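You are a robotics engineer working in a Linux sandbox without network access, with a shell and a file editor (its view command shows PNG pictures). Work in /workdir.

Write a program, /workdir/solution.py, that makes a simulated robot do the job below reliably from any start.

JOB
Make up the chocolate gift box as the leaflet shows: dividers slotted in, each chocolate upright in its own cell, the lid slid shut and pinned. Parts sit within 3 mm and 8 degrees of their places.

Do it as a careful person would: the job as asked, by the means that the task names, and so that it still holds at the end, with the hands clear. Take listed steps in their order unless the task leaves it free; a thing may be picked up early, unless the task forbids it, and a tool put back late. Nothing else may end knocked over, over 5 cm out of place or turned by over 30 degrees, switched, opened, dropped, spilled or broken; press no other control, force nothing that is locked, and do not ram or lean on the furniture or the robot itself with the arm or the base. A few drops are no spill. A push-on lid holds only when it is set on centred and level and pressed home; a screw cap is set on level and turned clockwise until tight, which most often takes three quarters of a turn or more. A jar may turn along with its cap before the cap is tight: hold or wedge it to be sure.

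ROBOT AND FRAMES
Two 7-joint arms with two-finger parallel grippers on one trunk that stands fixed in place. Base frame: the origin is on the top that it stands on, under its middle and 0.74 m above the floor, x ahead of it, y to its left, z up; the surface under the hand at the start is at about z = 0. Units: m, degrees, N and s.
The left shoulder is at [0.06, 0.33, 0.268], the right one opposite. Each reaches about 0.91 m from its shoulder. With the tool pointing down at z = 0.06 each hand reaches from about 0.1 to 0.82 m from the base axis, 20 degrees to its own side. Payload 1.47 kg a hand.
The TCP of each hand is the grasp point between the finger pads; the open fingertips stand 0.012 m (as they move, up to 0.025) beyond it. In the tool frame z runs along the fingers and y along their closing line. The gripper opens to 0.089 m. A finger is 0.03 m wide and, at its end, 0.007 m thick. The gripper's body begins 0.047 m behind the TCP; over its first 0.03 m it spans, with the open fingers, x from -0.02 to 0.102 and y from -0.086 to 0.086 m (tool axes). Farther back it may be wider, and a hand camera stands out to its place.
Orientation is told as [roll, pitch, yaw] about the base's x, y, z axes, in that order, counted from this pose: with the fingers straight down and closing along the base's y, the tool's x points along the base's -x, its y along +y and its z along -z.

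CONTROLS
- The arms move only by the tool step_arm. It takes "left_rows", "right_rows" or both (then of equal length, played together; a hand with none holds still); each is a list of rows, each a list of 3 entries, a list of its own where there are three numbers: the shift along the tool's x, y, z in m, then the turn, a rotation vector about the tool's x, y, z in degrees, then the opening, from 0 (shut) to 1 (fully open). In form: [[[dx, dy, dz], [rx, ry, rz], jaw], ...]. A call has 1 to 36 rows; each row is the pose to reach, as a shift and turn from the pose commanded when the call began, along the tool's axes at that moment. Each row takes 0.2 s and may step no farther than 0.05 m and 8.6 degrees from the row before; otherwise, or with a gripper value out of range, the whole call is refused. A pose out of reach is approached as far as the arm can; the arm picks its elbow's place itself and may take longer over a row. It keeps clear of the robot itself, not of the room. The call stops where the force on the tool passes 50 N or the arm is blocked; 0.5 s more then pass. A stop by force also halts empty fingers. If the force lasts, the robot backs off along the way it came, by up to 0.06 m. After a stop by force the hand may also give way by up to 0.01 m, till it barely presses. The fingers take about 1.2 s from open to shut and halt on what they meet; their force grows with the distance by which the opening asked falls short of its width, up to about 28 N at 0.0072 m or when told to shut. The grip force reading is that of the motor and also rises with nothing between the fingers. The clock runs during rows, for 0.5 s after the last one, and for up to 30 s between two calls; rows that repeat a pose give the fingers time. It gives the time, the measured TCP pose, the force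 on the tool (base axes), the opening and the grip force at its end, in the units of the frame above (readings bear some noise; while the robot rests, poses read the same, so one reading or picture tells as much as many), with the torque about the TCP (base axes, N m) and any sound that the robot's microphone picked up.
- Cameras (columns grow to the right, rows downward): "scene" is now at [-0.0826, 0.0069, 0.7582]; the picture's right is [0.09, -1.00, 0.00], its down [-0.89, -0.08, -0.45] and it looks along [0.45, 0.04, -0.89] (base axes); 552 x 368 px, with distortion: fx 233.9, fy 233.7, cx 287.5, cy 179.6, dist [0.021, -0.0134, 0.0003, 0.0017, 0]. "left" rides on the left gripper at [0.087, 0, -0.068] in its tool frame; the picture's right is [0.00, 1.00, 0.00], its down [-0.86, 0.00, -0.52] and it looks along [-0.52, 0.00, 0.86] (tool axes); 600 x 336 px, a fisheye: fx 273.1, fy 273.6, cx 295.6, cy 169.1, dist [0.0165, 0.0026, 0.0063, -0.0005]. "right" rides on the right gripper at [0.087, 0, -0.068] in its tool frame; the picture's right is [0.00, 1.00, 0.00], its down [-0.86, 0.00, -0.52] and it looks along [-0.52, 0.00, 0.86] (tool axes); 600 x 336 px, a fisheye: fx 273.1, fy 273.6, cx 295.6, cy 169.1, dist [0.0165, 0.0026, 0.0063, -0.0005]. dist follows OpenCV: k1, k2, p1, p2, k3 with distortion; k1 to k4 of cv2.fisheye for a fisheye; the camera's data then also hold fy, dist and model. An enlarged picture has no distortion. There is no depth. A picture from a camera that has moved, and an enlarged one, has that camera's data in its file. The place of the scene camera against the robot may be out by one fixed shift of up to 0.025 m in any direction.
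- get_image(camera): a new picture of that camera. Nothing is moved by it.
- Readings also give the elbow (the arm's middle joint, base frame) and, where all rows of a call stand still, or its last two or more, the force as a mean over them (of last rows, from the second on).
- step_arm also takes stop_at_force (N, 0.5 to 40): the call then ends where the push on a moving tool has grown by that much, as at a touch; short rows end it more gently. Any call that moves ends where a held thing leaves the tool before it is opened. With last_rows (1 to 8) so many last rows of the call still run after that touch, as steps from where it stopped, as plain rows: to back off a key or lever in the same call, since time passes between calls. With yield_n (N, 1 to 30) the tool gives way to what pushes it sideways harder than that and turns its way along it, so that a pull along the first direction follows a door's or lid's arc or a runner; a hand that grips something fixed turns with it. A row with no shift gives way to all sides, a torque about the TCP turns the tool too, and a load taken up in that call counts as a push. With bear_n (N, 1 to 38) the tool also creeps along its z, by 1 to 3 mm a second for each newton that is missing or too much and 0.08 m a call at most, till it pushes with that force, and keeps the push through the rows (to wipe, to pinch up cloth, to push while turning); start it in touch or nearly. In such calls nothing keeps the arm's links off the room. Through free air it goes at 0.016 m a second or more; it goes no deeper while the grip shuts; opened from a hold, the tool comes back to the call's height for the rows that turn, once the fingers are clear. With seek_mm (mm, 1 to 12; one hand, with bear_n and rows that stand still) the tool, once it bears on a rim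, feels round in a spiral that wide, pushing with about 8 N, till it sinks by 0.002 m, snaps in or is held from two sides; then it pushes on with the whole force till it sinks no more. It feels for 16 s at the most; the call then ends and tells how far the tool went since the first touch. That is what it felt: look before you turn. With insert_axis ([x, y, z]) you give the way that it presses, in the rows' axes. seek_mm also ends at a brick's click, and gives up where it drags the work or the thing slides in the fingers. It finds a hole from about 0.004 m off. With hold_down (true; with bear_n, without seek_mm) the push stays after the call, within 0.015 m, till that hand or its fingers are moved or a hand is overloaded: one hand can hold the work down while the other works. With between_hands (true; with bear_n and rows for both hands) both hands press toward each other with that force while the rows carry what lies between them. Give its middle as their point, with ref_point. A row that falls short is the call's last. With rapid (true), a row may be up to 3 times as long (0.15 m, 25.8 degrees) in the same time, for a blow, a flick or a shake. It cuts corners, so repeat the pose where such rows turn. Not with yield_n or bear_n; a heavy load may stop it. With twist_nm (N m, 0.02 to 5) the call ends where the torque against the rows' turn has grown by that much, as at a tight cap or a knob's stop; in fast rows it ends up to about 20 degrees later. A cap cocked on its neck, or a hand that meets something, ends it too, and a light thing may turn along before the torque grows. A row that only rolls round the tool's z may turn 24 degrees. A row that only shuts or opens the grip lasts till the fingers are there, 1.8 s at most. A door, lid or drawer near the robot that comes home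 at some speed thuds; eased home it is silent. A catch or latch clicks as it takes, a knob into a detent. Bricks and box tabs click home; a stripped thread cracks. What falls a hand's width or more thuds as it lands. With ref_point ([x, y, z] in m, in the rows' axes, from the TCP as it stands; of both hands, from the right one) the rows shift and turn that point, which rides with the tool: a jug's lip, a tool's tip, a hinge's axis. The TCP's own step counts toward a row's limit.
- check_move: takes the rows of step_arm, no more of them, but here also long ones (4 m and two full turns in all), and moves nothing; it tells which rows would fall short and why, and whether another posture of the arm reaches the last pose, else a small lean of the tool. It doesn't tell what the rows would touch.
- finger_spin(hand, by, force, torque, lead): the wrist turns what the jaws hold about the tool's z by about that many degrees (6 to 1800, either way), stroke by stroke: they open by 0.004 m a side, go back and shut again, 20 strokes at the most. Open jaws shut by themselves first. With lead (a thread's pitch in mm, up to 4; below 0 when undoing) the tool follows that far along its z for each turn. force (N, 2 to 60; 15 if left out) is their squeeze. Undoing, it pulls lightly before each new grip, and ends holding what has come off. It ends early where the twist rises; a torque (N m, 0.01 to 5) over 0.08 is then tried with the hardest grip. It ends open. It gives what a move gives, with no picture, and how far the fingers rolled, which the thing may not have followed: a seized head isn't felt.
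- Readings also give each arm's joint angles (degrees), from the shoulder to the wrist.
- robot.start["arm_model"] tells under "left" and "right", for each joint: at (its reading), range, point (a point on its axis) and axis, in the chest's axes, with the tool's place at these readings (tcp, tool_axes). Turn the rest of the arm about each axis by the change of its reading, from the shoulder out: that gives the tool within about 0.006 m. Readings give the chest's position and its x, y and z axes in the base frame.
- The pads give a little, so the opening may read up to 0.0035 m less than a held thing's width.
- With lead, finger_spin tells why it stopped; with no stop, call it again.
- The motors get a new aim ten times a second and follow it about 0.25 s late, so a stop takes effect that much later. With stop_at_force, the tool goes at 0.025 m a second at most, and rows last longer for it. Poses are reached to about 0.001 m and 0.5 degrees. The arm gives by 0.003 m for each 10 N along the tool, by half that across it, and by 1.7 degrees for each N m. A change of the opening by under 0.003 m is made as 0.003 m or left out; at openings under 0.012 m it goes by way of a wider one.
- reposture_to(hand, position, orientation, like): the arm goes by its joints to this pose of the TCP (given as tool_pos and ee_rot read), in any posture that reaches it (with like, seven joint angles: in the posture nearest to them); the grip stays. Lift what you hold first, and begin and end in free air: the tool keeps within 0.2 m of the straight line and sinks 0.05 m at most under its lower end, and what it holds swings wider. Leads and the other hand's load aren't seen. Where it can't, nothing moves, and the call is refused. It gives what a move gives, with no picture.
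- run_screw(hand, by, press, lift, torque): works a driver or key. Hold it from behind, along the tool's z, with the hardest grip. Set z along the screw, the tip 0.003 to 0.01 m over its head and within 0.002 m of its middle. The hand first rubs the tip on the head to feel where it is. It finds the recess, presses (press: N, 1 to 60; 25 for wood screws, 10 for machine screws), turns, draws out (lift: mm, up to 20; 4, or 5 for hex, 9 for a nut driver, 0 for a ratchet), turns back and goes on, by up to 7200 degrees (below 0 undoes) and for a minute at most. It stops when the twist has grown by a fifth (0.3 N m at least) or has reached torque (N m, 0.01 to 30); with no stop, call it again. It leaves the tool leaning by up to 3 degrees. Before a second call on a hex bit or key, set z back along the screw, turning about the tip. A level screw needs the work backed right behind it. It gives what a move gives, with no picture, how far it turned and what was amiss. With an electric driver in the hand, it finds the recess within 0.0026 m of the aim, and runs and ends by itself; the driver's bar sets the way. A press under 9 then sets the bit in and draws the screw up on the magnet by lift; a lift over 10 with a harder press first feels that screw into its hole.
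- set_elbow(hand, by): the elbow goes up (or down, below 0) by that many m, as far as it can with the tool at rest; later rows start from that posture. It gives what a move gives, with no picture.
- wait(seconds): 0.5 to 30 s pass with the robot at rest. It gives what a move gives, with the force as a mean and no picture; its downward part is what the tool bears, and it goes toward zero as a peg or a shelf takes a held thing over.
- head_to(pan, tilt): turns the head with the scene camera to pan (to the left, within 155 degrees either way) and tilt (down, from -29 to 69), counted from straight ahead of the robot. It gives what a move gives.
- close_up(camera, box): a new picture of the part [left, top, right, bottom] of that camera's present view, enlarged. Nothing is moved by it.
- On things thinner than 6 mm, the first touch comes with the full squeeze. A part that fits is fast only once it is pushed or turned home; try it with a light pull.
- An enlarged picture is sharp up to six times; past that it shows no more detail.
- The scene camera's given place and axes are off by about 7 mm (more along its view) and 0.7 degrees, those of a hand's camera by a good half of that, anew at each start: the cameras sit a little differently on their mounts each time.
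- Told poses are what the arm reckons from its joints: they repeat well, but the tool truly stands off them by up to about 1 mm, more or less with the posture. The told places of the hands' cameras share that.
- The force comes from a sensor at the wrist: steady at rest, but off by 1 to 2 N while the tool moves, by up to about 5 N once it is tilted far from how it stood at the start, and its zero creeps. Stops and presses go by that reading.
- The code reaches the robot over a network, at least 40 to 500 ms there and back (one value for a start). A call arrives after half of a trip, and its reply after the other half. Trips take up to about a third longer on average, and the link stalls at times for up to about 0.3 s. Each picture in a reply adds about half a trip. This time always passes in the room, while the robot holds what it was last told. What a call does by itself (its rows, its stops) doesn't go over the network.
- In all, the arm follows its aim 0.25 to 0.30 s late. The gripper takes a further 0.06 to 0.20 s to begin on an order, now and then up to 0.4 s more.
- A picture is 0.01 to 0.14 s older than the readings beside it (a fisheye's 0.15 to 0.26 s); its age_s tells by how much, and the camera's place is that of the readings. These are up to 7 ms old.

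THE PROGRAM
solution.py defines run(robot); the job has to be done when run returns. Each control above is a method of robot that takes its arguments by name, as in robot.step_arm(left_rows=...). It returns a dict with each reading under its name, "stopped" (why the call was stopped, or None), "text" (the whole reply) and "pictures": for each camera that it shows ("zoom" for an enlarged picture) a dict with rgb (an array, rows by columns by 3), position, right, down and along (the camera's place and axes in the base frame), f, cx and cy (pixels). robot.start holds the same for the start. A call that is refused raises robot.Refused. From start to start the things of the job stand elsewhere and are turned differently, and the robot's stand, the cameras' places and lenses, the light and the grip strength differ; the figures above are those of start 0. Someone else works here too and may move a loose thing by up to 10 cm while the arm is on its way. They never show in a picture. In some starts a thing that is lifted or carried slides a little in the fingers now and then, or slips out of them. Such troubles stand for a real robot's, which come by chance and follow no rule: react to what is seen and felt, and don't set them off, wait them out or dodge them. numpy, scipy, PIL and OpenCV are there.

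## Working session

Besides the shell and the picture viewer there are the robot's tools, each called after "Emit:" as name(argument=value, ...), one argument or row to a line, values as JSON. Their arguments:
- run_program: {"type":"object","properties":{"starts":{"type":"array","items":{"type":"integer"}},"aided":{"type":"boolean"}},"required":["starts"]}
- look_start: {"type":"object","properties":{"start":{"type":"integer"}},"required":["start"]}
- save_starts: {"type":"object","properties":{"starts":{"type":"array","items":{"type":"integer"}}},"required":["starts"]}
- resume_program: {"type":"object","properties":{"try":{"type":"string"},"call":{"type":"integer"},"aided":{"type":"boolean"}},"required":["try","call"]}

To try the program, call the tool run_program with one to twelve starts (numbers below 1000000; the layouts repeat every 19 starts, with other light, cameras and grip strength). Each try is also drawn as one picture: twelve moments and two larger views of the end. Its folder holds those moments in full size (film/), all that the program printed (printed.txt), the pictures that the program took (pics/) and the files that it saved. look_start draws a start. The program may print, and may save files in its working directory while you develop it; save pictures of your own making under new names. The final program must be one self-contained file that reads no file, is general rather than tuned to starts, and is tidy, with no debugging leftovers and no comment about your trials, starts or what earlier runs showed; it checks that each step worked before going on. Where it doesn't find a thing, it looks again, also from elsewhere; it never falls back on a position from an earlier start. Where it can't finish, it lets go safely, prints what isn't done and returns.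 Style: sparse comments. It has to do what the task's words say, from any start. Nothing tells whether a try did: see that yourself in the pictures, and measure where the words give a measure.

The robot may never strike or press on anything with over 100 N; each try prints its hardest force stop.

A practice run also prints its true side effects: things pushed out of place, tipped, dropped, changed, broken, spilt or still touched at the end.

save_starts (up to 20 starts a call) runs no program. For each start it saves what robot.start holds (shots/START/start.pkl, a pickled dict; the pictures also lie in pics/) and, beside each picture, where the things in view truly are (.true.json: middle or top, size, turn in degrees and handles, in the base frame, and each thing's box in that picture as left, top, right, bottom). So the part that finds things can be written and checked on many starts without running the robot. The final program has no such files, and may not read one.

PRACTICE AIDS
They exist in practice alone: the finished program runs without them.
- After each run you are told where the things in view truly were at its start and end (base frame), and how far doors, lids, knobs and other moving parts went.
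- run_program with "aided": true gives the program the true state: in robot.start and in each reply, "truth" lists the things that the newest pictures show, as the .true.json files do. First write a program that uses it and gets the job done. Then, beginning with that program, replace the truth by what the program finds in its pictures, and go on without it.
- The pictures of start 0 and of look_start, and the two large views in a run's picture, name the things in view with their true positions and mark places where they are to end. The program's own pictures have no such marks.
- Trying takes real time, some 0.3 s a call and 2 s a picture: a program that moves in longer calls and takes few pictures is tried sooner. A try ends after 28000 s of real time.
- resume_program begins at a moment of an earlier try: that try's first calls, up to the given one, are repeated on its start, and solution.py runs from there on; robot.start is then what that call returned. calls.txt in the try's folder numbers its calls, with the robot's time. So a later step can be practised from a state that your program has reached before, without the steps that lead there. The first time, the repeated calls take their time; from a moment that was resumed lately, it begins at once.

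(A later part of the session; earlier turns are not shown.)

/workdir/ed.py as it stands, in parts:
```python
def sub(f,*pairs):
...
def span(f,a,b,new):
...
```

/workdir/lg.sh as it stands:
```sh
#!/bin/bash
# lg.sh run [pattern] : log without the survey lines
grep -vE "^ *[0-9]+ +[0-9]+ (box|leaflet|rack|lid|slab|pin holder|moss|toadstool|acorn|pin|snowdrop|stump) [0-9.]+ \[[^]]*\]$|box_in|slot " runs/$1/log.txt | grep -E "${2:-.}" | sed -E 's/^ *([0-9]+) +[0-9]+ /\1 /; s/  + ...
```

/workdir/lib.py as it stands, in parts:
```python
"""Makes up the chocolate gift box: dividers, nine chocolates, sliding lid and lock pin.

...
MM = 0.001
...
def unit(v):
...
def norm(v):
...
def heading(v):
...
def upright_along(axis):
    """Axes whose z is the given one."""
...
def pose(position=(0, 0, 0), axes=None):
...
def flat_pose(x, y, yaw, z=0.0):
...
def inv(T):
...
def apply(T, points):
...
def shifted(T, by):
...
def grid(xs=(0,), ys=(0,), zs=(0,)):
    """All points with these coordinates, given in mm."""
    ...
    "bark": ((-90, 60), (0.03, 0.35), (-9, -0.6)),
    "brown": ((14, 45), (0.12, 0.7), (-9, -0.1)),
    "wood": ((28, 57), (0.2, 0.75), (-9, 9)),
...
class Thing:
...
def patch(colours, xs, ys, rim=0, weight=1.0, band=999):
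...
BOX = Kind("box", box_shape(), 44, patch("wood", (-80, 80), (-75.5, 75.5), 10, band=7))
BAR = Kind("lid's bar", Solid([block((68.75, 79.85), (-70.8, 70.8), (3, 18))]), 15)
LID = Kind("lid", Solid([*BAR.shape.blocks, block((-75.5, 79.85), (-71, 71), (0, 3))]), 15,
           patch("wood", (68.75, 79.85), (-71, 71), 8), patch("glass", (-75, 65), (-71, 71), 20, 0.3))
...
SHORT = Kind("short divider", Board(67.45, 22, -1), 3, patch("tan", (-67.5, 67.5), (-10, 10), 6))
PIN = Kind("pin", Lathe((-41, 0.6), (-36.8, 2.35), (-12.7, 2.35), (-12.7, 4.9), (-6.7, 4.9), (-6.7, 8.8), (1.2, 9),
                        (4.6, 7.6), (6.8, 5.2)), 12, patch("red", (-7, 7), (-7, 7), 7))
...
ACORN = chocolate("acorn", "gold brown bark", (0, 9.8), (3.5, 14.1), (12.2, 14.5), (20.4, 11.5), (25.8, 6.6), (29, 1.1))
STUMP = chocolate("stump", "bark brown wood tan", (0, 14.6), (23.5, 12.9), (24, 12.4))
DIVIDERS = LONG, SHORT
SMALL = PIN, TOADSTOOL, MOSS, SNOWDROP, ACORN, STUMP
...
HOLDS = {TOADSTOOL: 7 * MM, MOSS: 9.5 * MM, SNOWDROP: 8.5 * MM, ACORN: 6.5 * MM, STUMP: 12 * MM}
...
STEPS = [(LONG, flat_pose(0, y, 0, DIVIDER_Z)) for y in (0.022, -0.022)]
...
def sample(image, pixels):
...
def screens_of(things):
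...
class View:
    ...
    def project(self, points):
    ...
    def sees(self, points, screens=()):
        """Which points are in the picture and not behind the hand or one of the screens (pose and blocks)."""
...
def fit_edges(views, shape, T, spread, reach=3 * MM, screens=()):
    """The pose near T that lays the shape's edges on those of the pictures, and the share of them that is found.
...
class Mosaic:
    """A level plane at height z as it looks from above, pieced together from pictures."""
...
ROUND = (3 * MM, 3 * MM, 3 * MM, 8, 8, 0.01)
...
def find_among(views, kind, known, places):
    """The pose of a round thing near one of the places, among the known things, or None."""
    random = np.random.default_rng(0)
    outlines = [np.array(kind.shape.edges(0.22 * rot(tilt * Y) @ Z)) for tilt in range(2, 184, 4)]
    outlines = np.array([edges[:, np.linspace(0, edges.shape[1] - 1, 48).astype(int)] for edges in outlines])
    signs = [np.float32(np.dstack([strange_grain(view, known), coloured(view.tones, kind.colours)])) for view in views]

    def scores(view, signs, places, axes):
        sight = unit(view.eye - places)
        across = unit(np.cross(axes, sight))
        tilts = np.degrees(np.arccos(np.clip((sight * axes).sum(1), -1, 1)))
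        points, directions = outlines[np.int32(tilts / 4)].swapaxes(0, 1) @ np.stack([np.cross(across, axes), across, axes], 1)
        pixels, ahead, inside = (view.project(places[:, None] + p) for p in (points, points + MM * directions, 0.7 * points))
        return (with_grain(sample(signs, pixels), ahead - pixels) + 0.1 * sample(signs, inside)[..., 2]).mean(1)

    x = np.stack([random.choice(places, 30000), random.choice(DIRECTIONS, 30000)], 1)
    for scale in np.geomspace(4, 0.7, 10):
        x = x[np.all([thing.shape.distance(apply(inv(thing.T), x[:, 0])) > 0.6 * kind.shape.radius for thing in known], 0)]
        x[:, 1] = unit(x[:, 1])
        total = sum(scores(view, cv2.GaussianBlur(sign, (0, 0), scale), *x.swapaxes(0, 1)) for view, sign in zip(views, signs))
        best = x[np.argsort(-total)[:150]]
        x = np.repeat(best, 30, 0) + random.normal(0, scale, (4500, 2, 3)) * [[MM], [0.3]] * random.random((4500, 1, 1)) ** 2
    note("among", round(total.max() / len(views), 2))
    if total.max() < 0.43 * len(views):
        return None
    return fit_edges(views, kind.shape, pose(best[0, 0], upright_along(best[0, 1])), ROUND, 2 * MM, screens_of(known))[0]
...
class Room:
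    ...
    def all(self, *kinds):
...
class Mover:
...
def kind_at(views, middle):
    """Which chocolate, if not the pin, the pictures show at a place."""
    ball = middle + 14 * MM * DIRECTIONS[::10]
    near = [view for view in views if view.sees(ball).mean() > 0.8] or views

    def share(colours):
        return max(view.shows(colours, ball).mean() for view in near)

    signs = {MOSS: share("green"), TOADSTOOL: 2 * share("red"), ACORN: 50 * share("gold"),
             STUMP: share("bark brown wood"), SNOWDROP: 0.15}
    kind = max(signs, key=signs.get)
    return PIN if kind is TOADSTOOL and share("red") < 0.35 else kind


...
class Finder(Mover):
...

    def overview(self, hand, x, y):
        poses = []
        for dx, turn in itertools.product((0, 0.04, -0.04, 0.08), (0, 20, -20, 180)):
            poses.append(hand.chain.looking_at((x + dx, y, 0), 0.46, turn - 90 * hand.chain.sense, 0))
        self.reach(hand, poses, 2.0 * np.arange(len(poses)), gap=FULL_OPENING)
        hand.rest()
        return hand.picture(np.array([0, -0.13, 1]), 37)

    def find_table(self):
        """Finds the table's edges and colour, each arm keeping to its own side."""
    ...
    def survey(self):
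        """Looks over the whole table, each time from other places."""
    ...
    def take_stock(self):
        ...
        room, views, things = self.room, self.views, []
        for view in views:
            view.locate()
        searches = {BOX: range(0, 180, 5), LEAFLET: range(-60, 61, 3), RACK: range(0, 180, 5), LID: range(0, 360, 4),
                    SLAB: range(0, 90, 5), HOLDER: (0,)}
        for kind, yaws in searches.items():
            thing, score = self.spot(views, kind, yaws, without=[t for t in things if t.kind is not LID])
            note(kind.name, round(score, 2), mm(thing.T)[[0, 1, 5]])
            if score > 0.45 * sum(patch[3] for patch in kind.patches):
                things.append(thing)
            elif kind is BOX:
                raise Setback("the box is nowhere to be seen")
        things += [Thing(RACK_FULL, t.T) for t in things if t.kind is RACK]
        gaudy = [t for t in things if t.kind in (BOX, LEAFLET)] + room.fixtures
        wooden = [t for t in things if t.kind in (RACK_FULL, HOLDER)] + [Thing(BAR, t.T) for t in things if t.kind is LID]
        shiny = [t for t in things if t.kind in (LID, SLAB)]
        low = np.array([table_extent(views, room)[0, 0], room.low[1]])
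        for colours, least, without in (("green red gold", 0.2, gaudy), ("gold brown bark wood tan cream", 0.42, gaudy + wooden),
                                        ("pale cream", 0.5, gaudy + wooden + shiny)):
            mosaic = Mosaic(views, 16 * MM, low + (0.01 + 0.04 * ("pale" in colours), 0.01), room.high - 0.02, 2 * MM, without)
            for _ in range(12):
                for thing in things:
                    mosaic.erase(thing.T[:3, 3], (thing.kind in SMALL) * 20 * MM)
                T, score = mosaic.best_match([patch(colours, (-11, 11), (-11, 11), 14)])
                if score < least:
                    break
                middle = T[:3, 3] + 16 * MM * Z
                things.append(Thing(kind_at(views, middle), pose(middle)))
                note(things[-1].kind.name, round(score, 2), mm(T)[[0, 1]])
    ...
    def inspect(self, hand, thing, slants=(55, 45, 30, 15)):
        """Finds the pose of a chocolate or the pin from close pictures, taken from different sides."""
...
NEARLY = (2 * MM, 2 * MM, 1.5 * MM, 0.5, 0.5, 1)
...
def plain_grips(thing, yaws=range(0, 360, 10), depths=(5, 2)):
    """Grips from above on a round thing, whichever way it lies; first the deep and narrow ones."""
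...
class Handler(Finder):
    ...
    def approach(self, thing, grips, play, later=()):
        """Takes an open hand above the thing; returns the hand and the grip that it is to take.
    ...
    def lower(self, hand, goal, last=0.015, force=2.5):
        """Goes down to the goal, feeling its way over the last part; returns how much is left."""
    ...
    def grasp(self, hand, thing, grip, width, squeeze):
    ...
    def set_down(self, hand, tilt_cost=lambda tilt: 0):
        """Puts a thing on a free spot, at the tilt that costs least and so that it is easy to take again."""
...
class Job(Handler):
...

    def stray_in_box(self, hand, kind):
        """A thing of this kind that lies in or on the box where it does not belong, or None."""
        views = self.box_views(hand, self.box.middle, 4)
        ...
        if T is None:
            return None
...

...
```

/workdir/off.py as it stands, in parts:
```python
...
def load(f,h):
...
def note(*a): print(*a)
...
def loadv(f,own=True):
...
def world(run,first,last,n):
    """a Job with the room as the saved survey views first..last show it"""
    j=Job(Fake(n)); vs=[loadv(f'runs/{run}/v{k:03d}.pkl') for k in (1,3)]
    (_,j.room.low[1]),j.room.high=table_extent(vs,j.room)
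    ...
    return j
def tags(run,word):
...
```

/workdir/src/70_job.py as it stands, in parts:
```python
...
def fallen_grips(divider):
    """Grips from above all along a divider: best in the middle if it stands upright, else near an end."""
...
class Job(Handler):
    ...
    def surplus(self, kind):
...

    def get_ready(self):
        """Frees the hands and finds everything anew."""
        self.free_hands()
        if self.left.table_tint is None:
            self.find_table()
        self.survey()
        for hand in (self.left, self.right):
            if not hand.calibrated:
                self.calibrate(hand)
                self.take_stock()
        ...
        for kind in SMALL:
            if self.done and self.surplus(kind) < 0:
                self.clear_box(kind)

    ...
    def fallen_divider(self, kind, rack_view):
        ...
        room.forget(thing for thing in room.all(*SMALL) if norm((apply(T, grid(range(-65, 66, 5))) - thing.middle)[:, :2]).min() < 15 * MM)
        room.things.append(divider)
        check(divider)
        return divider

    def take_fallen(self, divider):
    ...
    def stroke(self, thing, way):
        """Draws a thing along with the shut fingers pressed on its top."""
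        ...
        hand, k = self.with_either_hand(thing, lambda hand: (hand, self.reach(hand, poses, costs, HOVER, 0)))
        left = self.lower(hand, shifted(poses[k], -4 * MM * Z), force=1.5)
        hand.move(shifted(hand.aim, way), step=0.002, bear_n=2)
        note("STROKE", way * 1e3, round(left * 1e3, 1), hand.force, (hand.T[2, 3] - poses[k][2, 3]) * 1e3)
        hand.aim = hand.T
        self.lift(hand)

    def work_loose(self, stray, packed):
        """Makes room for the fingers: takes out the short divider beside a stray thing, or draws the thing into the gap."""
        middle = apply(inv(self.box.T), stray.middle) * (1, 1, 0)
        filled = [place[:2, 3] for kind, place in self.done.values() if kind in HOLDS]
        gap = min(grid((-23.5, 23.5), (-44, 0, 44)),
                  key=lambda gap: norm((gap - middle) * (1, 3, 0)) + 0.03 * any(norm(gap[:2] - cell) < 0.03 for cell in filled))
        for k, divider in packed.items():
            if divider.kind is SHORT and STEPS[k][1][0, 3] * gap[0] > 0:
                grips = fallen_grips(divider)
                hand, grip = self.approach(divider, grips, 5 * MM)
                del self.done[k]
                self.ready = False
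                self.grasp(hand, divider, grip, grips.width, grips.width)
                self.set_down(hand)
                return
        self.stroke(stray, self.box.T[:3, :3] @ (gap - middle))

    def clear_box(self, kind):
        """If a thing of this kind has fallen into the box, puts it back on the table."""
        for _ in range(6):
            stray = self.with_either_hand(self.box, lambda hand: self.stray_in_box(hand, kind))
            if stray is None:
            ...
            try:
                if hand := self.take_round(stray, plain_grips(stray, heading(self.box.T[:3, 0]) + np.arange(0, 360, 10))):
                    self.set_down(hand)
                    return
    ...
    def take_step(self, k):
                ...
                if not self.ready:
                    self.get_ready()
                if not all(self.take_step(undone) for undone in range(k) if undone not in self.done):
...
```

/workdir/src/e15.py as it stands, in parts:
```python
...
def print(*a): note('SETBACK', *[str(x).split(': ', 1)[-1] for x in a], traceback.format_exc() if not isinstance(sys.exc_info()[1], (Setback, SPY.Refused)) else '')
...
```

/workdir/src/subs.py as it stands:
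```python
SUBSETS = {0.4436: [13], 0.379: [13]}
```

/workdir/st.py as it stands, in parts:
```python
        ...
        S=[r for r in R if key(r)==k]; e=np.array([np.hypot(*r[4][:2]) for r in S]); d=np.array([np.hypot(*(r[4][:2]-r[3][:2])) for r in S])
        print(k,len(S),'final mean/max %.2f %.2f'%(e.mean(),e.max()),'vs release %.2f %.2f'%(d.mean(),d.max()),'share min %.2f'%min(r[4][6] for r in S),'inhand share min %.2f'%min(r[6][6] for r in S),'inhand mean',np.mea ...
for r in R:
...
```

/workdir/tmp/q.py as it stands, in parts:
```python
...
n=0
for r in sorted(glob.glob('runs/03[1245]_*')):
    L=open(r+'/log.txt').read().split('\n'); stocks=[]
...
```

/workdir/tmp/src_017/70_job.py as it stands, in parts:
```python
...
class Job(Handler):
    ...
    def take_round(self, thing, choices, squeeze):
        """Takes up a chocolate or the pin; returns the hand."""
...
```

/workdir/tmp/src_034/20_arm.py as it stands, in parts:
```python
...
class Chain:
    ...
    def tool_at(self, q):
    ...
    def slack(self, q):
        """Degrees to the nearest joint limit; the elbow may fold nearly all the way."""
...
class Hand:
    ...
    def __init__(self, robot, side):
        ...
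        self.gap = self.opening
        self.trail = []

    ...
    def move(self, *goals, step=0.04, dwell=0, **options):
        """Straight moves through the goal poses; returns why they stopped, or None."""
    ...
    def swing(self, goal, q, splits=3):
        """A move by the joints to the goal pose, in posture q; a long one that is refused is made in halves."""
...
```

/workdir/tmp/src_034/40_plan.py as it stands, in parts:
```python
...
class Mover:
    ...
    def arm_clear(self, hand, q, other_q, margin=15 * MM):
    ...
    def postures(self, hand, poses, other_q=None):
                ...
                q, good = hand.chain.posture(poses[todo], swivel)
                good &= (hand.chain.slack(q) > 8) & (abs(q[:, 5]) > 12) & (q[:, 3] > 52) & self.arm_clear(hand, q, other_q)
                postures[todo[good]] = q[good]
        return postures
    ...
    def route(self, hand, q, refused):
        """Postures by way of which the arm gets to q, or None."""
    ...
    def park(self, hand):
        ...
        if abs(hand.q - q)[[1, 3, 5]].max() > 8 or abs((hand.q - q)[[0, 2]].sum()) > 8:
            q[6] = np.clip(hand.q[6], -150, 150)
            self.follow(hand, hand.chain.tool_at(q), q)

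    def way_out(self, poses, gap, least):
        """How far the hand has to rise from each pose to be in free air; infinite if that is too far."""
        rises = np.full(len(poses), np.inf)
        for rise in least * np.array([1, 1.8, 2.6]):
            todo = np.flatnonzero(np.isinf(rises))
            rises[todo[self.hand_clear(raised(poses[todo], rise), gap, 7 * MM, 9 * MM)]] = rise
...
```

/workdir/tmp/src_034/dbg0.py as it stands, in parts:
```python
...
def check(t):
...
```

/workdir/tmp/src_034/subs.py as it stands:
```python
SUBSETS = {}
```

View /workdir/tmp/m.png

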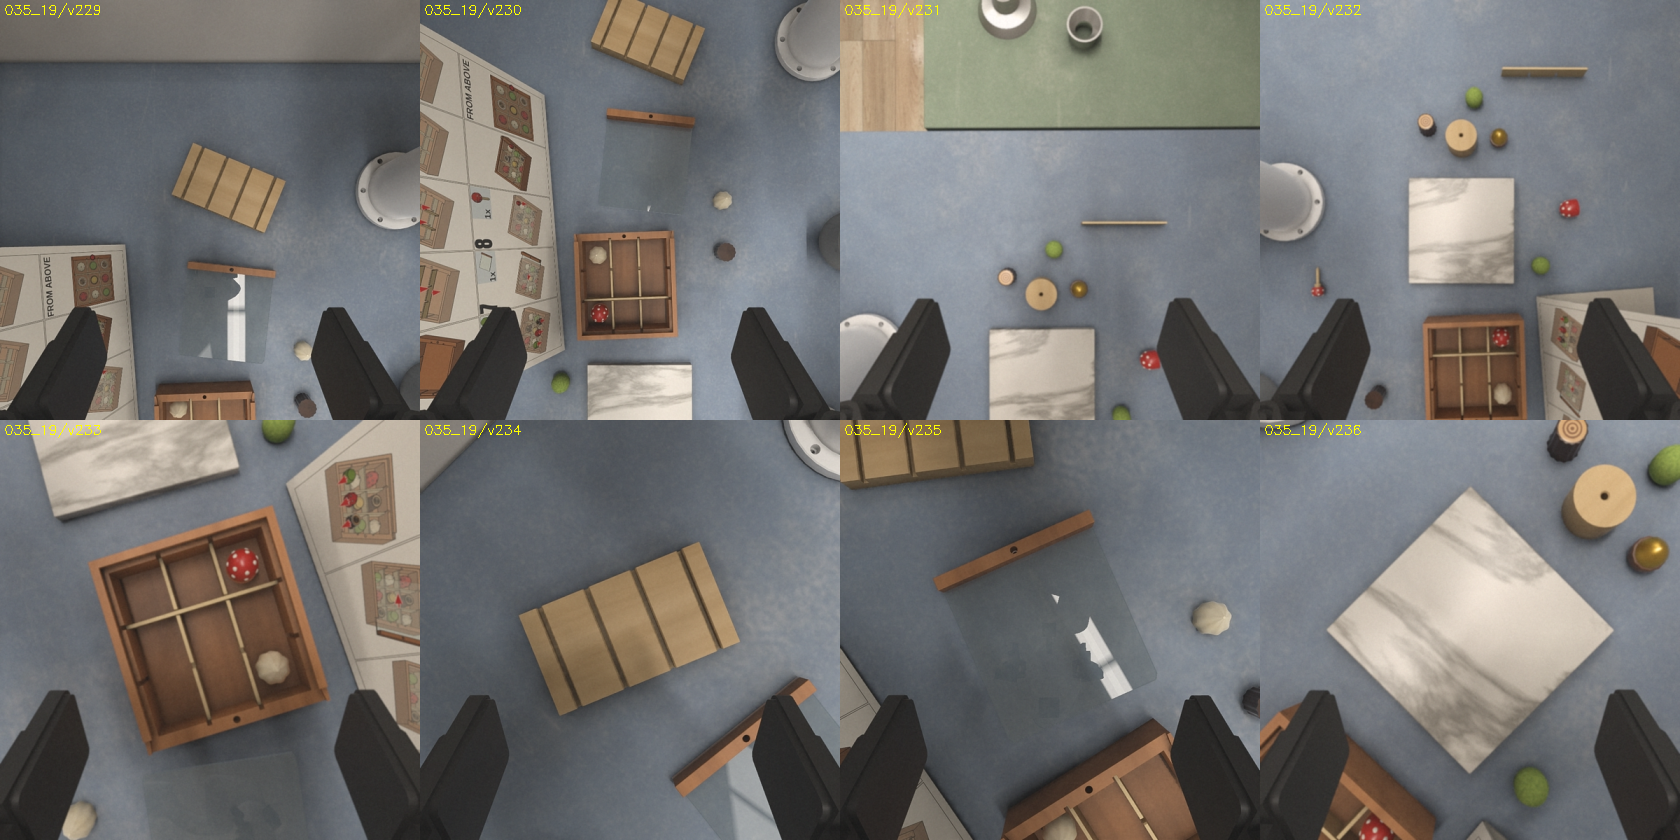

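```bash
cd /workdir && cat > tmp/x.py <<'E'
from off import *
for k in (193,194,195,196,197,198,199,220,221,222,223,229,230,232):
    v=loadv(f'runs/035_start19/v{k:03d}.pkl')
    P=np.array([0.210,0.016,0.024])+grid(range(-6,7,3),range(-6,7,3))
    if v.sees(P).all():
        t=sample(v.tones,v.project(P)[None])[0]; t=np.nanmedian(t,0); print(k,v.hand.side,round(float(heading(t))),round(float(norm(t[:2])),3),round(float(t[2]),2))
E
python3 tmp/x.py
```

```text
194 right -32 0.023 0.22
196 left 10 0.054 -0.29
197 left 22 0.194 -0.65
221 right -7 0.042 0.09
223 left 20 0.145 -0.58
229 right 15 0.137 -0.23
230 right 14 0.128 -0.38
232 left 22 0.208 -0.78
```

```bash
cd /workdir && cat > tmp/e.py <<'E'
import sys; sys.path.insert(0,'/workdir')
from ed import *
sub('17_things.py','''    "brown": ((14''','''    "cocoa": ((-30, 25), (0.035, 0.3), (-9, 9)),
    "brown": ((14''','"bark brown wood tan", (0, 14.6)','"bark cocoa brown wood tan", (0, 14.6)')
sub('50_find.py','share("bark brown wood")','share("bark cocoa brown wood")',
'''        for colours, least, without in (("green red gold", 0.2, gaudy), ("gold brown bark wood tan cream", 0.42, gaudy + wooden),
                                        ("pale cream", 0.5, gaudy + wooden + shiny)):
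            mosaic = Mosaic(views, 16 * MM, low + (0.01 + 0.04 * ("pale" in colours), 0.01), room.high - 0.02, 2 * MM, without)
''','''        for colours, least, border, without in (("green red gold", 0.2, 0.01, gaudy),
                                                (f"gold cream {STUMP.colours}", 0.42, 0.03, gaudy + wooden),
                                                ("pale cream", 0.5, 0.05, gaudy + wooden + shiny)):
            mosaic = Mosaic(views, 16 * MM, low + (border, 0.01), room.high - 0.02, 2 * MM, without)
''',
'''            if score > 0.45 * sum(patch[3] for patch in kind.patches):
                things.append(thing)
''','''            if kind is BOX and self.box and norm(thing.middle - self.box.middle) < 0.025:
                things.append(self.box)
            elif score > 0.45 * sum(patch[3] for patch in kind.patches):
                things.append(thing)
''')
E
cp lib.py tmp/lib_old.py; python3 tmp/e.py && ./build.sh
cat > tmp/sv.py <<'E'
# survey regression: python3 tmp/sv.py libfile part
import sys,importlib.util
spec=importlib.util.spec_from_file_location('lib',sys.argv[1]); lib=importlib.util.module_from_spec(spec); sys.modules['lib']=lib; spec.loader.exec_module(lib)
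from off import *
import os
if not os.path.exists('tmp/surveys.pkl'):
    S=[]
    for r in sorted(glob.glob('runs/03[1245]_*')):
        t=tags(r[5:],'overview'); S+=[(r[5:],t[i:i+4]) for i in range(0,len(t)-3,4) if t[i+3]==t[i]+3]
    pickle.dump(S,open('tmp/surveys.pkl','wb'))
S=pickle.load(open('tmp/surveys.pkl','rb')); print(len(S))
first=lambda run:min(ks[0] for r,ks in S if r==run)
for run,ks in S:
    if ks[0]==first(run) and not run.startswith('034'): continue
    j=world(run,ks[0],ks[3],int(run.split('start')[1])%19)
    tr={}
    for v in j.views:
        for u in v.truth:
            if ('chocolate' in u['name'] and 'box' not in u['name']) or 'lock pin' in u['name']: tr[u['name'],tuple(np.round(u['centre'],2))]=u
    tr=[u for u in tr.values() if abs(apply(inv(j.box.T),u['centre'])[:2]).max()>.08]
    out=[]; found=j.room.all(*SMALL)
    for u in tr:
        c=[t for t in found if norm((t.T[:3,3]-u['centre'])[:2])<.03]
        if not c: out.append('MISS '+u['name'][:9])
        elif not any(t.kind.name in u['name'] for t in c): out.append(f"KIND {u['name'][:9]}>{c[0].kind.name}")
    for t in found:
        if all(norm((t.T[:3,3]-u['centre'])[:2])>.03 for u in tr): out.append(f'false {t.kind.name[:4]}({t.T[0,3]*1e3:.0f},{t.T[1,3]*1e3:.0f})')
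    if out: print(run.replace('start',''),ks[0],*out,flush=True)
E
cd /workdir; export PYTHONPATH=/workdir; (timeout 560 python3 tmp/sv.py tmp/lib_old.py > tmp/sv_old.txt 2>&1 &) ; sleep 45; timeout 520 python3 tmp/sv.py lib.py > tmp/sv_new.txt 2>&1; wc -l tmp/sv_*.txt; diff tmp/sv_old.txt tmp/sv_new.txt | cut -c1-150
```

```text
2263 solution.py
   9 tmp/sv_new.txt
   9 tmp/sv_old.txt
  18 total
7c7
<   File "/workdir/tmp/lib_old.py", line 10, in <module>
---
>   File "/workdir/lib.py", line 10, in <module>
```

```bash
cd /workdir && tail -4 tmp/sv_new.txt; echo $PYTHONPATH; ls -la tmp/off.py tmp/lib.py 2>&1 | head
```

```text
  File "<frozen importlib._bootstrap>", line 488, in _call_with_frames_removed
  File "/workdir/lib.py", line 10, in <module>
    import cv2
ModuleNotFoundError: No module named 'cv2'
ls: cannot access 'tmp/off.py': No such file or directory
ls: cannot access 'tmp/lib.py': No such file or directory
```

```bash
cd /workdir; (timeout 560 python3 tmp/sv.py tmp/lib_old.py > tmp/sv_old.txt 2>&1 &) ; sleep 45; timeout 520 python3 tmp/sv.py lib.py > tmp/sv_new.txt 2>&1; wc -l tmp/sv_*.txt; head -1 tmp/sv_new.txt; diff tmp/sv_old.txt tmp/sv_new.txt | grep '^[<>]' | cut -c1-150
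```

```text
  25 tmp/sv_new.txt
  31 tmp/sv_old.txt
  56 total
139
< 031_136 96 false snow(-50,-67) false snow(-50,-97) false snow(298,-337)
> 031_136 96 false snow(298,-337)
< 032_178 110 false snow(-50,456) false snow(-50,486) false snow(-50,522)
< 032_178 151 false stum(-50,-376) false stum(-50,-406) false stum(-50,-436) false stum(-50,-466)
< 032_185 12 MISS moss choc false snow(-42,-247) false stum(-42,-199) false snow(-42,-69) false stum(-42,-169) false stum(-42,-139) false snow(-42,-10
> 032_185 12 MISS moss choc false stum(96,23)
< 032_185 25 MISS moss choc false snow(-42,-247) false stum(-42,-201) false snow(-42,-69) false stum(-42,-171) false stum(-42,-141) false stum(-42,-11
< 032_185 30 KIND stump cho>snowdrop false snow(611,309) false snow(581,307)
> 032_185 25 MISS moss choc false stum(96,23)
> 032_185 30 false snow(611,309) false snow(581,307)
< 032_188 107 false stum(-50,-378) false snow(-50,-408) false stum(-50,-438) false stum(-50,-468) false stum(-50,-500)
< 032_188 146 false stum(-50,-378) false stum(-50,-408) false stum(-50,-438) false snow(210,556) false snow(184,488)
> 032_188 146 false snow(210,556) false snow(184,488)
< 035_19 193 KIND stump cho>snowdrop
< 035_19 229 MISS stump cho
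< 035_19 255 KIND stump cho>snowdrop
```

```bash
cd /workdir; cut -c1-170 tmp/sv_new.txt
```

```text
139
031_117 38 false snow(451,-148) false snow(503,-240) false snow(469,-176) false snow(485,-206)
031_117 75 false snow(298,-336)
031_117 162 false snow(297,-328)
031_117 203 false snow(299,-326)
031_118 51 KIND toadstool>snowdrop KIND acorn cho>stump false snow(237,-445)
031_136 23 false snow(429,-193) false snow(405,-73) false snow(423,-163) false snow(417,-133) false snow(411,-103)
031_136 96 false snow(298,-337)
031_87 56 MISS acorn cho
032_178 41 false snow(456,-266) false snow(384,-182) false snow(406,-208) false snow(426,-234)
032_182 70 MISS acorn cho
032_183 45 MISS snowdrop  false snow(430,-329) false snow(490,-233) false snow(472,-261) false snow(454,-291)
032_185 8 MISS toadstool
032_185 12 MISS moss choc false stum(96,23)
032_185 17 KIND stump cho>snowdrop false snow(619,311)
032_185 21 MISS toadstool
032_185 25 MISS moss choc false stum(96,23)
032_185 30 false snow(611,309) false snow(581,307)
032_185 34 MISS toadstool
032_188 129 false snow(215,558) false snow(277,560) false snow(245,560) false snow(251,524) false snow(189,490)
032_188 146 false snow(210,556) false snow(184,488)
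034_204 61 MISS toadstool
034_216 4 KIND toadstool>acorn
035_0 36 MISS stump cho
035_19 51 MISS stump cho
```

```bash
cd /workdir; ./lg.sh 032_start185 'SETBACK|TWICE| end|REFUSED|stop' 150 | head -20; ./lg.sh 034_start216 'SETBACK|TWICE| end' 150; ./lg.sh 031_start118 'SETBACK|TWICE| end' 150
```

```text
36 SETBACK the left hand finds no free way. 
69 SETBACK the left hand finds no free way. 
117 SETBACK the left hand finds no free way. 
149 SETBACK the left hand finds no free way. 
182 SETBACK the left hand finds no free way. 
230 SETBACK the left hand finds no free way. 
260 SETBACK the left hand finds no free way. 
293 SETBACK the left hand finds no free way. 
305 end NOT DONE 0
202 LOOK TWICE {'pin': -1, 'acorn': 1}
587 SETBACK the snowdrop slipped out of the fingers. 
1539 end done 15
185 LOOK TWICE {'pin': 1, 'toadstool': -1}
413 SETBACK the short divider slipped out of the fingers
527 LOOK TWICE {'toadstool': -1, 'snowdrop': 2, 'acorn': -1, 'stump': 1}
1387 SETBACK the toadstool slipped out of the fingers
1743 end done 15
```

```bash
cd /workdir; cat > tmp/l.py <<'E'
from off import *
import inspect
src=inspect.getsource(lib.find_among); i=src.index('    note("among"')
exec(src[:i]+'''    return total.max()/len(views), fit_edges(views, kind.shape, pose(best[0, 0], upright_along(best[0, 1])), ROUND, 2 * MM, screens_of(known))''',vars(lib))
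runs=sorted(glob.glob('runs/035_*'))[int(sys.argv[1])::2]; out=[]
for r in runs:
    run=r[5:]; t=tags(run,'stray_in_box')
    for i in range(0,len(t)-3,4):
        views=[loadv(f'runs/{run}/v{k:03d}.pkl') for k in t[i:i+4]]; tr=views[-1].truth
        box=[u for u in tr if 'box' in u['name']][0]; B=Thing(BOX,flat_pose(*box['centre'][:2],box['yaw'])); B.T=fit_edges(views,BOX.shape,B.T,NEARLY)[0]
        known=[B]; used=[]
        for kind,place in STEPS:
            th=Thing(kind,B.T@place)
            c=[u for u in tr if kind.name in u['name'] and norm(u['centre']-th.middle)<.008 and u['tilt']<8]
            if c: known.append(Thing(BAR,th.T) if kind is LID else th); used+=c
        lid=any(k.kind is BAR for k in known)
        for kind in ([PIN] if lid else SMALL[1:]):
            c=[u for u in tr if (kind.name+' choc' in u['name'] or kind is PIN and 'lock pin' in u['name']) and u not in used and abs(apply(inv(B.T),u['centre'])[:2]).max()<.08]
            if not c and kind is not STUMP and (i//4+SMALL.index(kind))%3: continue
            sc,(T,share)=lib.find_among(views,kind,known,apply(B.T,grid(range(-78,79,2),range(-74,75,2),range(46,62,2) if lid else range(12,56,2))))
            th=Thing(kind,T); err=min([norm(u['centre']-th.middle) for u in c],default=1)
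            print(run[9:],t[i],kind.name,'POS' if c else 'neg','ok' if err<.005 else '--','%.2f %.2f'%(sc,share),np.round(apply(inv(B.T),th.middle)*1e3),flush=True)
E
(timeout 570 python3 tmp/l.py 0 > tmp/l0.txt 2>&1 &); timeout 570 python3 tmp/l.py 1 > tmp/l1.txt 2>&1; sleep 5; cat tmp/l[01].txt | wc -l; grep -h POS tmp/l[01].txt | sort -k6 -n | head -14; grep -h neg tmp/l[01].txt | sort -k6 -n -r | head -12
```

```text
109
0 71 pin POS ok 0.55 0.86 [11. 62. 49.]
19 180 stump POS ok 0.57 0.74 [  0. -40.  18.]
27 93 stump POS ok 0.60 0.74 [34. 33. 34.]
25 77 snowdrop POS ok 0.61 0.65 [-24.  15.  39.]
36 77 snowdrop POS ok 0.61 0.58 [-8.  5. 19.]
19 184 stump POS ok 0.63 0.70 [ -0. -40.  18.]
19 188 stump POS ok 0.65 0.72 [  0. -40.  18.]
31 122 snowdrop POS ok 0.66 0.59 [ 11. -24.  39.]
36 81 snowdrop POS ok 0.68 0.57 [-8.  6. 19.]
27 65 snowdrop POS ok 0.69 0.76 [-20. -22.  35.]
34 64 toadstool POS ok 0.71 0.80 [ 8. -4. 18.]
7 77 pin POS ok 0.72 0.81 [ 46. -42.  46.]
25 107 moss POS ok 0.74 0.72 [-3. -4. 20.]
0 41 pin POS ok 0.75 0.89 [-68.   5.  49.]
19 61 snowdrop neg -- 0.80 0.85 [ 56. -48.  18.]
19 65 moss neg -- 0.74 0.71 [ 51. -50.  26.]
19 61 stump neg -- 0.70 0.63 [ 56. -49.  20.]
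19 65 stump neg -- 0.69 0.66 [ 55. -51.  17.]
25 111 snowdrop neg -- 0.67 0.65 [ 9. -1. 26.]
36 81 moss neg -- 0.66 0.56 [-8.  7. 14.]
19 95 snowdrop neg -- 0.65 0.72 [ 43. -46.  17.]
19 73 snowdrop neg -- 0.64 0.73 [ 42. -46.  18.]
19 107 snowdrop neg -- 0.63 0.68 [ 41. -46.  17.]
34 72 acorn neg -- 0.62 0.65 [11. -3. 17.]
19 129 snowdrop neg -- 0.62 0.70 [ 35. -46.  17.]
34 76 snowdrop neg -- 0.61 0.61 [11. -0. 19.]
```

```bash
cd /workdir; grep -h neg tmp/l[01].txt | sort -k6 -n -r | awk '$6<0.6' | head -30 | cut -c1-70; grep -h "POS --" tmp/l[01].txt
```

```text
25 111 stump neg -- 0.59 0.63 [14.  0. 12.]
19 77 stump neg -- 0.59 0.60 [ 41. -46.  17.]
19 115 acorn neg -- 0.59 0.47 [ 36. -46.  16.]
19 107 stump neg -- 0.59 0.60 [ 40. -46.  17.]
19 103 stump neg -- 0.59 0.58 [ 39. -47.  17.]
34 68 stump neg -- 0.58 0.63 [ 8. -5. 16.]
19 81 acorn neg -- 0.58 0.51 [ 43. -47.  16.]
19 77 moss neg -- 0.58 0.52 [ 41. -46.  16.]
19 137 acorn neg -- 0.58 0.48 [ 34. -46.  16.]
19 103 acorn neg -- 0.58 0.50 [ 40. -46.  16.]
19 73 stump neg -- 0.57 0.61 [ 40. -46.  17.]
19 141 snowdrop neg -- 0.57 0.57 [ 33. -44.  22.]
19 133 moss neg -- 0.57 0.50 [ 33. -46.  16.]
19 115 stump neg -- 0.57 0.61 [ 34. -46.  17.]
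19 69 acorn neg -- 0.56 0.52 [ 42. -50.  15.]
25 107 toadstool neg -- 0.55 0.61 [-3. -7. 21.]
19 99 moss neg -- 0.55 0.52 [ 41. -47.  15.]
19 69 stump neg -- 0.55 0.62 [ 41. -50.  18.]
19 141 stump neg -- 0.55 0.60 [ 32. -46.  17.]
19 111 stump neg -- 0.55 0.59 [ 36. -46.  17.]
19 111 moss neg -- 0.55 0.50 [ 37. -46.  15.]
34 72 stump neg -- 0.54 0.60 [12. -5. 17.]
19 137 stump neg -- 0.54 0.57 [ 33. -46.  17.]
19 129 stump neg -- 0.54 0.60 [ 34. -46.  17.]
34 64 stump neg -- 0.53 0.62 [ 8. -5. 17.]
34 64 snowdrop neg -- 0.53 0.55 [ 7.  0. 19.]
19 133 stump neg -- 0.53 0.57 [ 33. -46.  17.]
36 77 stump neg -- 0.52 0.46 [-9.  6.  9.]
34 80 stump neg -- 0.51 0.61 [16. -4. 17.]
25 107 stump neg -- 0.50 0.49 [-2. -5. 16.]
```

```bash
cd /workdir; cat tmp/l[01].txt | awk '{k=$1" "$2; a[NR]=$0; key[NR]=k; if($4=="POS")p[k]=1} END{for(i=1;i<=NR;i++) if(!(key[i] in p)) print a[i]}' | cut -c1-70; ./lg.sh 035_start19 'STRAY|STROKE|SETBACK|set down|grasp' 110 | sed -n 6,45p
```

```text
19 239 moss neg -- 0.32 0.34 [-58. -52.  35.]
19 239 stump neg -- 0.44 0.31 [-57. -53.  37.]
19 243 toadstool neg -- 0.32 0.42 [-47.  44.  51.]
19 243 acorn neg -- 0.39 0.27 [-56. -55.  32.]
19 243 stump neg -- 0.43 0.32 [-57. -53.  36.]
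19 247 snowdrop neg -- 0.29 0.35 [36. 43. 35.]
19 247 stump neg -- 0.44 0.33 [-57. -53.  37.]
19 251 moss neg -- 0.32 0.41 [-57. -53.  38.]
19 251 stump neg -- 0.43 0.27 [-57. -52.  38.]
508 SETBACK DROPPED. 
621 STRAY toadstool [ 55.45 -48.8 18.81] 149
649 grasp short divider 0.003 0.0027 24.9 [ 0.7 -1.1 0.4]
661 set down [280.24 579.83 9.97] tilt 0 drop 0.1
691 STRAY toadstool [ 55.42 -48.83 18.93] 149
717 STROKE [ 3.7 32.07 -0.01] 3.0 [ 1.2 -0.9 0.4] -3.84575516590141
745 STRAY toadstool [ 41.52 -49.61 17.95] 95
769 STROKE [ 4.96 18.2 -0.02] 3.2 [ 0.9 -1.5 0.7] -0.6583122829225962
796 STRAY toadstool [ 40.98 -45.63 17.88] 95
819 STROKE [ 1.01 17.53 0.01] 3.4 [ 1.3 -1.1 1.2] -0.3602729241248617
847 STRAY toadstool [ 42.09 -45.73 17.36] 95
872 STROKE [ 1.07 18.64 -0. ] 4.0 [ 1. -1.3 0.9] 0.20019037661759415
900 STRAY toadstool [ 42.66 -46.08 17.61] 95
924 STROKE [ 1.4 19.22 -0.01] 3.5 [ 1.3 -1.1 1. ] 0.05118882122906454
926 SETBACK the toadstool cannot be got out of the box. 
1037 STRAY toadstool [ 41.82 -46.29 17.45] 95
1061 STROKE [ 1.64 18.39 -0.01] 3.7 [ 0.7 -1.3 3.7] -0.063885926705462
1089 STRAY toadstool [ 41.17 -46.27 17.76] 94
1112 STROKE [ 1.64 17.74 0. ] 3.3 [ 1.3 -1.2 1. ] -0.332580511490127
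1140 STRAY toadstool [ 39.94 -46.34 17.23] 94
1164 STROKE [ 1.74 16.51 -0.01] 4.1 [ 1.4 -1.6 0.8] 0.13868845634134458
1191 STRAY toadstool [ 40.35 -45.96 17.55] 95
1216 STROKE [ 1.35 16.91 0. ] 3.6 [ 0.5 -2.5 3.1] -0.2854641550704695
1244 STRAY toadstool [ 37.12 -45.76 17.45] 95
1268 STROKE [ 1.27 13.67 -0.01] 3.6 [ 0.7 -1.2 1.3] -0.20173687216536174
1296 STRAY toadstool [ 35.25 -45.62 17.59] 95
1318 STROKE [ 1.19 11.81 -0. ] 3.4 [ 0.9 -1.2 1.3] -0.48451197486368974
1320 SETBACK the toadstool cannot be got out of the box. 
1429 STRAY toadstool [ 34.53 -45.56 17.58] 95
1450 STROKE [ 1.17 11.08 -0.01] 3.8 [ 0.7 -0.8 1.5] 0.017503870344749706
1478 STRAY toadstool [ 33.79 -45.46 17.33] 95
1497 STROKE [ 1.09 10.34 -0.01] 3.9 [ 0.9 -1.2 3.3] 0.040585070607571105
1524 STRAY toadstool [ 33.42 -45.41 17.65] 95
1547 STROKE [1.05 9.96 0. ] 3.5 [ 0.6 -0.5 2.4] -0.14468229555186785
1575 STRAY toadstool [ 32.94 -45.39 17.78] 95
1599 grasp toadstool 0.0283 0.0272 15.6 [ 0.9 -0.7 1.4]
1613 set down [521.44 320.6 13.77] tilt 95 drop -0.2
1684 grasp short divider 0.003 0.0027 25.0 [ 0.6 -0.7 1.3]
1752 grasp toadstool 0.0279 0.0264 12.6 [ 0.9 -0.4 1.6]
1808 grasp snowdrop 0.028 0.0268 16.3 [ 0.8 -0.5 1.6]
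```

```bash
cd /workdir; ./lg.sh 035_start36 'STRAY|STROKE|SETBACK|set down|REFUSED|stop re' 170 | tail -16; grep -n reposture runs/035_start36/calls.txt | tail -3 | cut -c1-250
```

```text
362 SETBACK the short divider slipped out of the fingers. 
573 SETBACK DROPPED. 
651 REFUSED reposture_to it found no way there; nothing moved right [-0.02 -0.44 0.24] [-86.04 -58.58 0. 158.24 -20.42 103.9 138.2 ]
656 REFUSED reposture_to it found no way there; nothing moved right [-0.02 -0.44 0.24] [-86.04 -58.58 0. 158.24 -20.42 103.9 138.2 ]
657 REFUSED reposture_to it found no way there; nothing moved right [-0.02 -0.44 0.24] [-86.04 -58.58 0. 158.24 -20.42 103.9 138.2 ]
727 STRAY snowdrop [-7.84 6.19 18.93] 9
778 set down [399.6 459.58 10.38] tilt 0 drop 0.5
817 STRAY snowdrop [-8.31 6.27 19.16] 2
855 SETBACK the snowdrop slipped out of the fingers. 
863 SETBACK the right hand finds no free way. 
863 SETBACK the right hand finds no free way. 
863 SETBACK the right hand finds no free way. 
863 SETBACK the right hand finds no free way. 
863 SETBACK the right hand finds no free way. 
863 SETBACK the right hand finds no free way. 
393:393 845.4 s reposture_to
402:402 858.3 s reposture_to
403:403 861.6 s reposture_to
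```

```bash
cd /workdir && cat > tmp/e.py <<'E'
import sys; sys.path.insert(0,'/workdir')
from ed import *
span('35_round.py','    note("among"',None,'''    T, share = fit_edges(views, kind.shape, pose(best[0, 0], upright_along(best[0, 1])), ROUND, 2 * MM, screens_of(known))
    note("among", round(total.max() / len(views), 2), round(share, 2))
    return T if total.max() / len(views) + share > 0.93 else None
''')
sub('20_arm.py','self.trail = []','self.trail = [self.q]')
sub('40_plan.py','''                good &= (hand.chain.slack(q) > 8) & (abs(q[:, 5]) > 12) & (q[:, 3] > 52) & self.arm_clear(hand, q, other_q)
''','''                good &= (hand.chain.slack(q) > 8) & (abs(q[:, 5]) > 12) & (q[:, 3] > 52) & (q[:, 0] + q[:, 2] > -100)
                good &= self.arm_clear(hand, q, other_q)
''','''            q[6] = np.clip(hand.q[6], -150, 150)
''','''            q[6] = np.clip(hand.q[6], -150, 150)
            # An arm that finds no way out goes back the way it came.
            for back in hand.trail[-2:-5:-1]:
                if self.route(hand, q, []):
                    break
                note("BACK OUT", hand.side, hand.q)
                hand.swing(hand.chain.tool_at(back), back)
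''')
sub('70_job.py','''            self.find_table()
        self.survey()
''','''            self.find_table()
        for hand in self.hands * (self.attempt > 1):
            self.park(hand)
        self.survey()
''','''        room.things.append(divider)
        check(divider)
''','''        room.things.append(divider)
        self.ready = False
        check(divider)
''','''        left = self.lower(hand, shifted(poses[k], -4 * MM * Z), force=1.5)
        hand.move(shifted(hand.aim, way), step=0.002, bear_n=2)
        note("STROKE", way * 1e3, round(left * 1e3, 1), hand.force, (hand.T[2, 3] - poses[k][2, 3]) * 1e3)
        hand.aim = hand.T
''','''        self.lower(hand, shifted(poses[k], -4 * MM * Z), force=1.5)
        hand.move(shifted(hand.aim, -MM * Z), shifted(hand.aim, way - MM * Z), step=0.002, stop_at_force=10)
        note("STROKE", way * 1e3, hand.force, (hand.T[2, 3] - poses[k][2, 3]) * 1e3)
''')
span('70_job.py','    def work_loose','    def clear_box','''    def work_loose(self, stray, packed):
        """Makes room for the fingers: takes out the short divider beside a stray thing, or draws the thing into the gap."""
        middle = apply(inv(self.box.T), stray.middle) * (1, 1, 0)

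        def parts_at(gap, kinds, reach):
            return [k for k, (kind, place) in self.done.items() if kind in kinds and all(abs(place[:2, 3] - gap[:2]) < reach)]

        gap = min(grid((-23.5, 23.5), (-44, 0, 44)), key=lambda gap: norm((gap - middle) * (1, 3, 0))
                  + 0.03 * len(parts_at(gap, HOLDS, 0.03)) + 0.015 * len(parts_at(gap, [SHORT], (MM, 1))))
        if in_the_way := parts_at(gap, [SHORT], (MM, 1)):
            divider = packed[in_the_way[0]]
            grips = fallen_grips(divider)
            hand, grip = self.approach(divider, grips, 5 * MM)
            del self.done[in_the_way[0]]
            self.ready = False
            self.grasp(hand, divider, grip, grips.width, grips.width)
            self.set_down(hand)
        else:
            self.stroke(stray, self.box.T[:3, :3] @ unit(gap - middle) * min(1.5 * norm(gap - middle), 0.025))

''')
sub('70_job.py','''                if hand := self.take_round(stray, plain_grips(stray, heading(self.box.T[:3, 0]) + np.arange(0, 360, 10))):
''','''                yaws = heading(self.box.T[:3, 0]) + np.arange(0, 360, 10)
                if hand := self.take_round(stray, plain_grips(stray, yaws, (5, 2) if kind is PIN else (7, 5))):
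''')
E
python3 tmp/e.py && python3 subs.py 7:13 && ./build.sh src/dbg0.py src/subs.py src/e15.py; grep -n "def take_step" -A22 src/70_job.py | head -5
```

```text
2335 solution.py
2346 solution.py
544:    def take_step(self, k):
545-        """Gets a part into its place, or sees that it still is there; tells whether that worked."""
546-        again = self.done.pop(k, None)
547-        for self.attempt in range(8):
548-            try:
```

```bash
cd /workdir && cat > tmp/e.py <<'E'
import sys; sys.path.insert(0,'/workdir')
from ed import *
sub('70_job.py','''    def get_ready(self):
''','''    def get_ready(self, wanted):
''','''            if self.done and self.surplus(kind) < 0:
''','''            if self.done and (self.surplus(kind) < 0 or kind is wanted and self.attempt > 1):
''','self.get_ready()','self.get_ready(STEPS[k][0])')
E
python3 tmp/e.py && python3 subs.py && ./build.sh src/dbg0.py src/subs.py src/e15.py
```

```text
2335 solution.py
2346 solution.py
```

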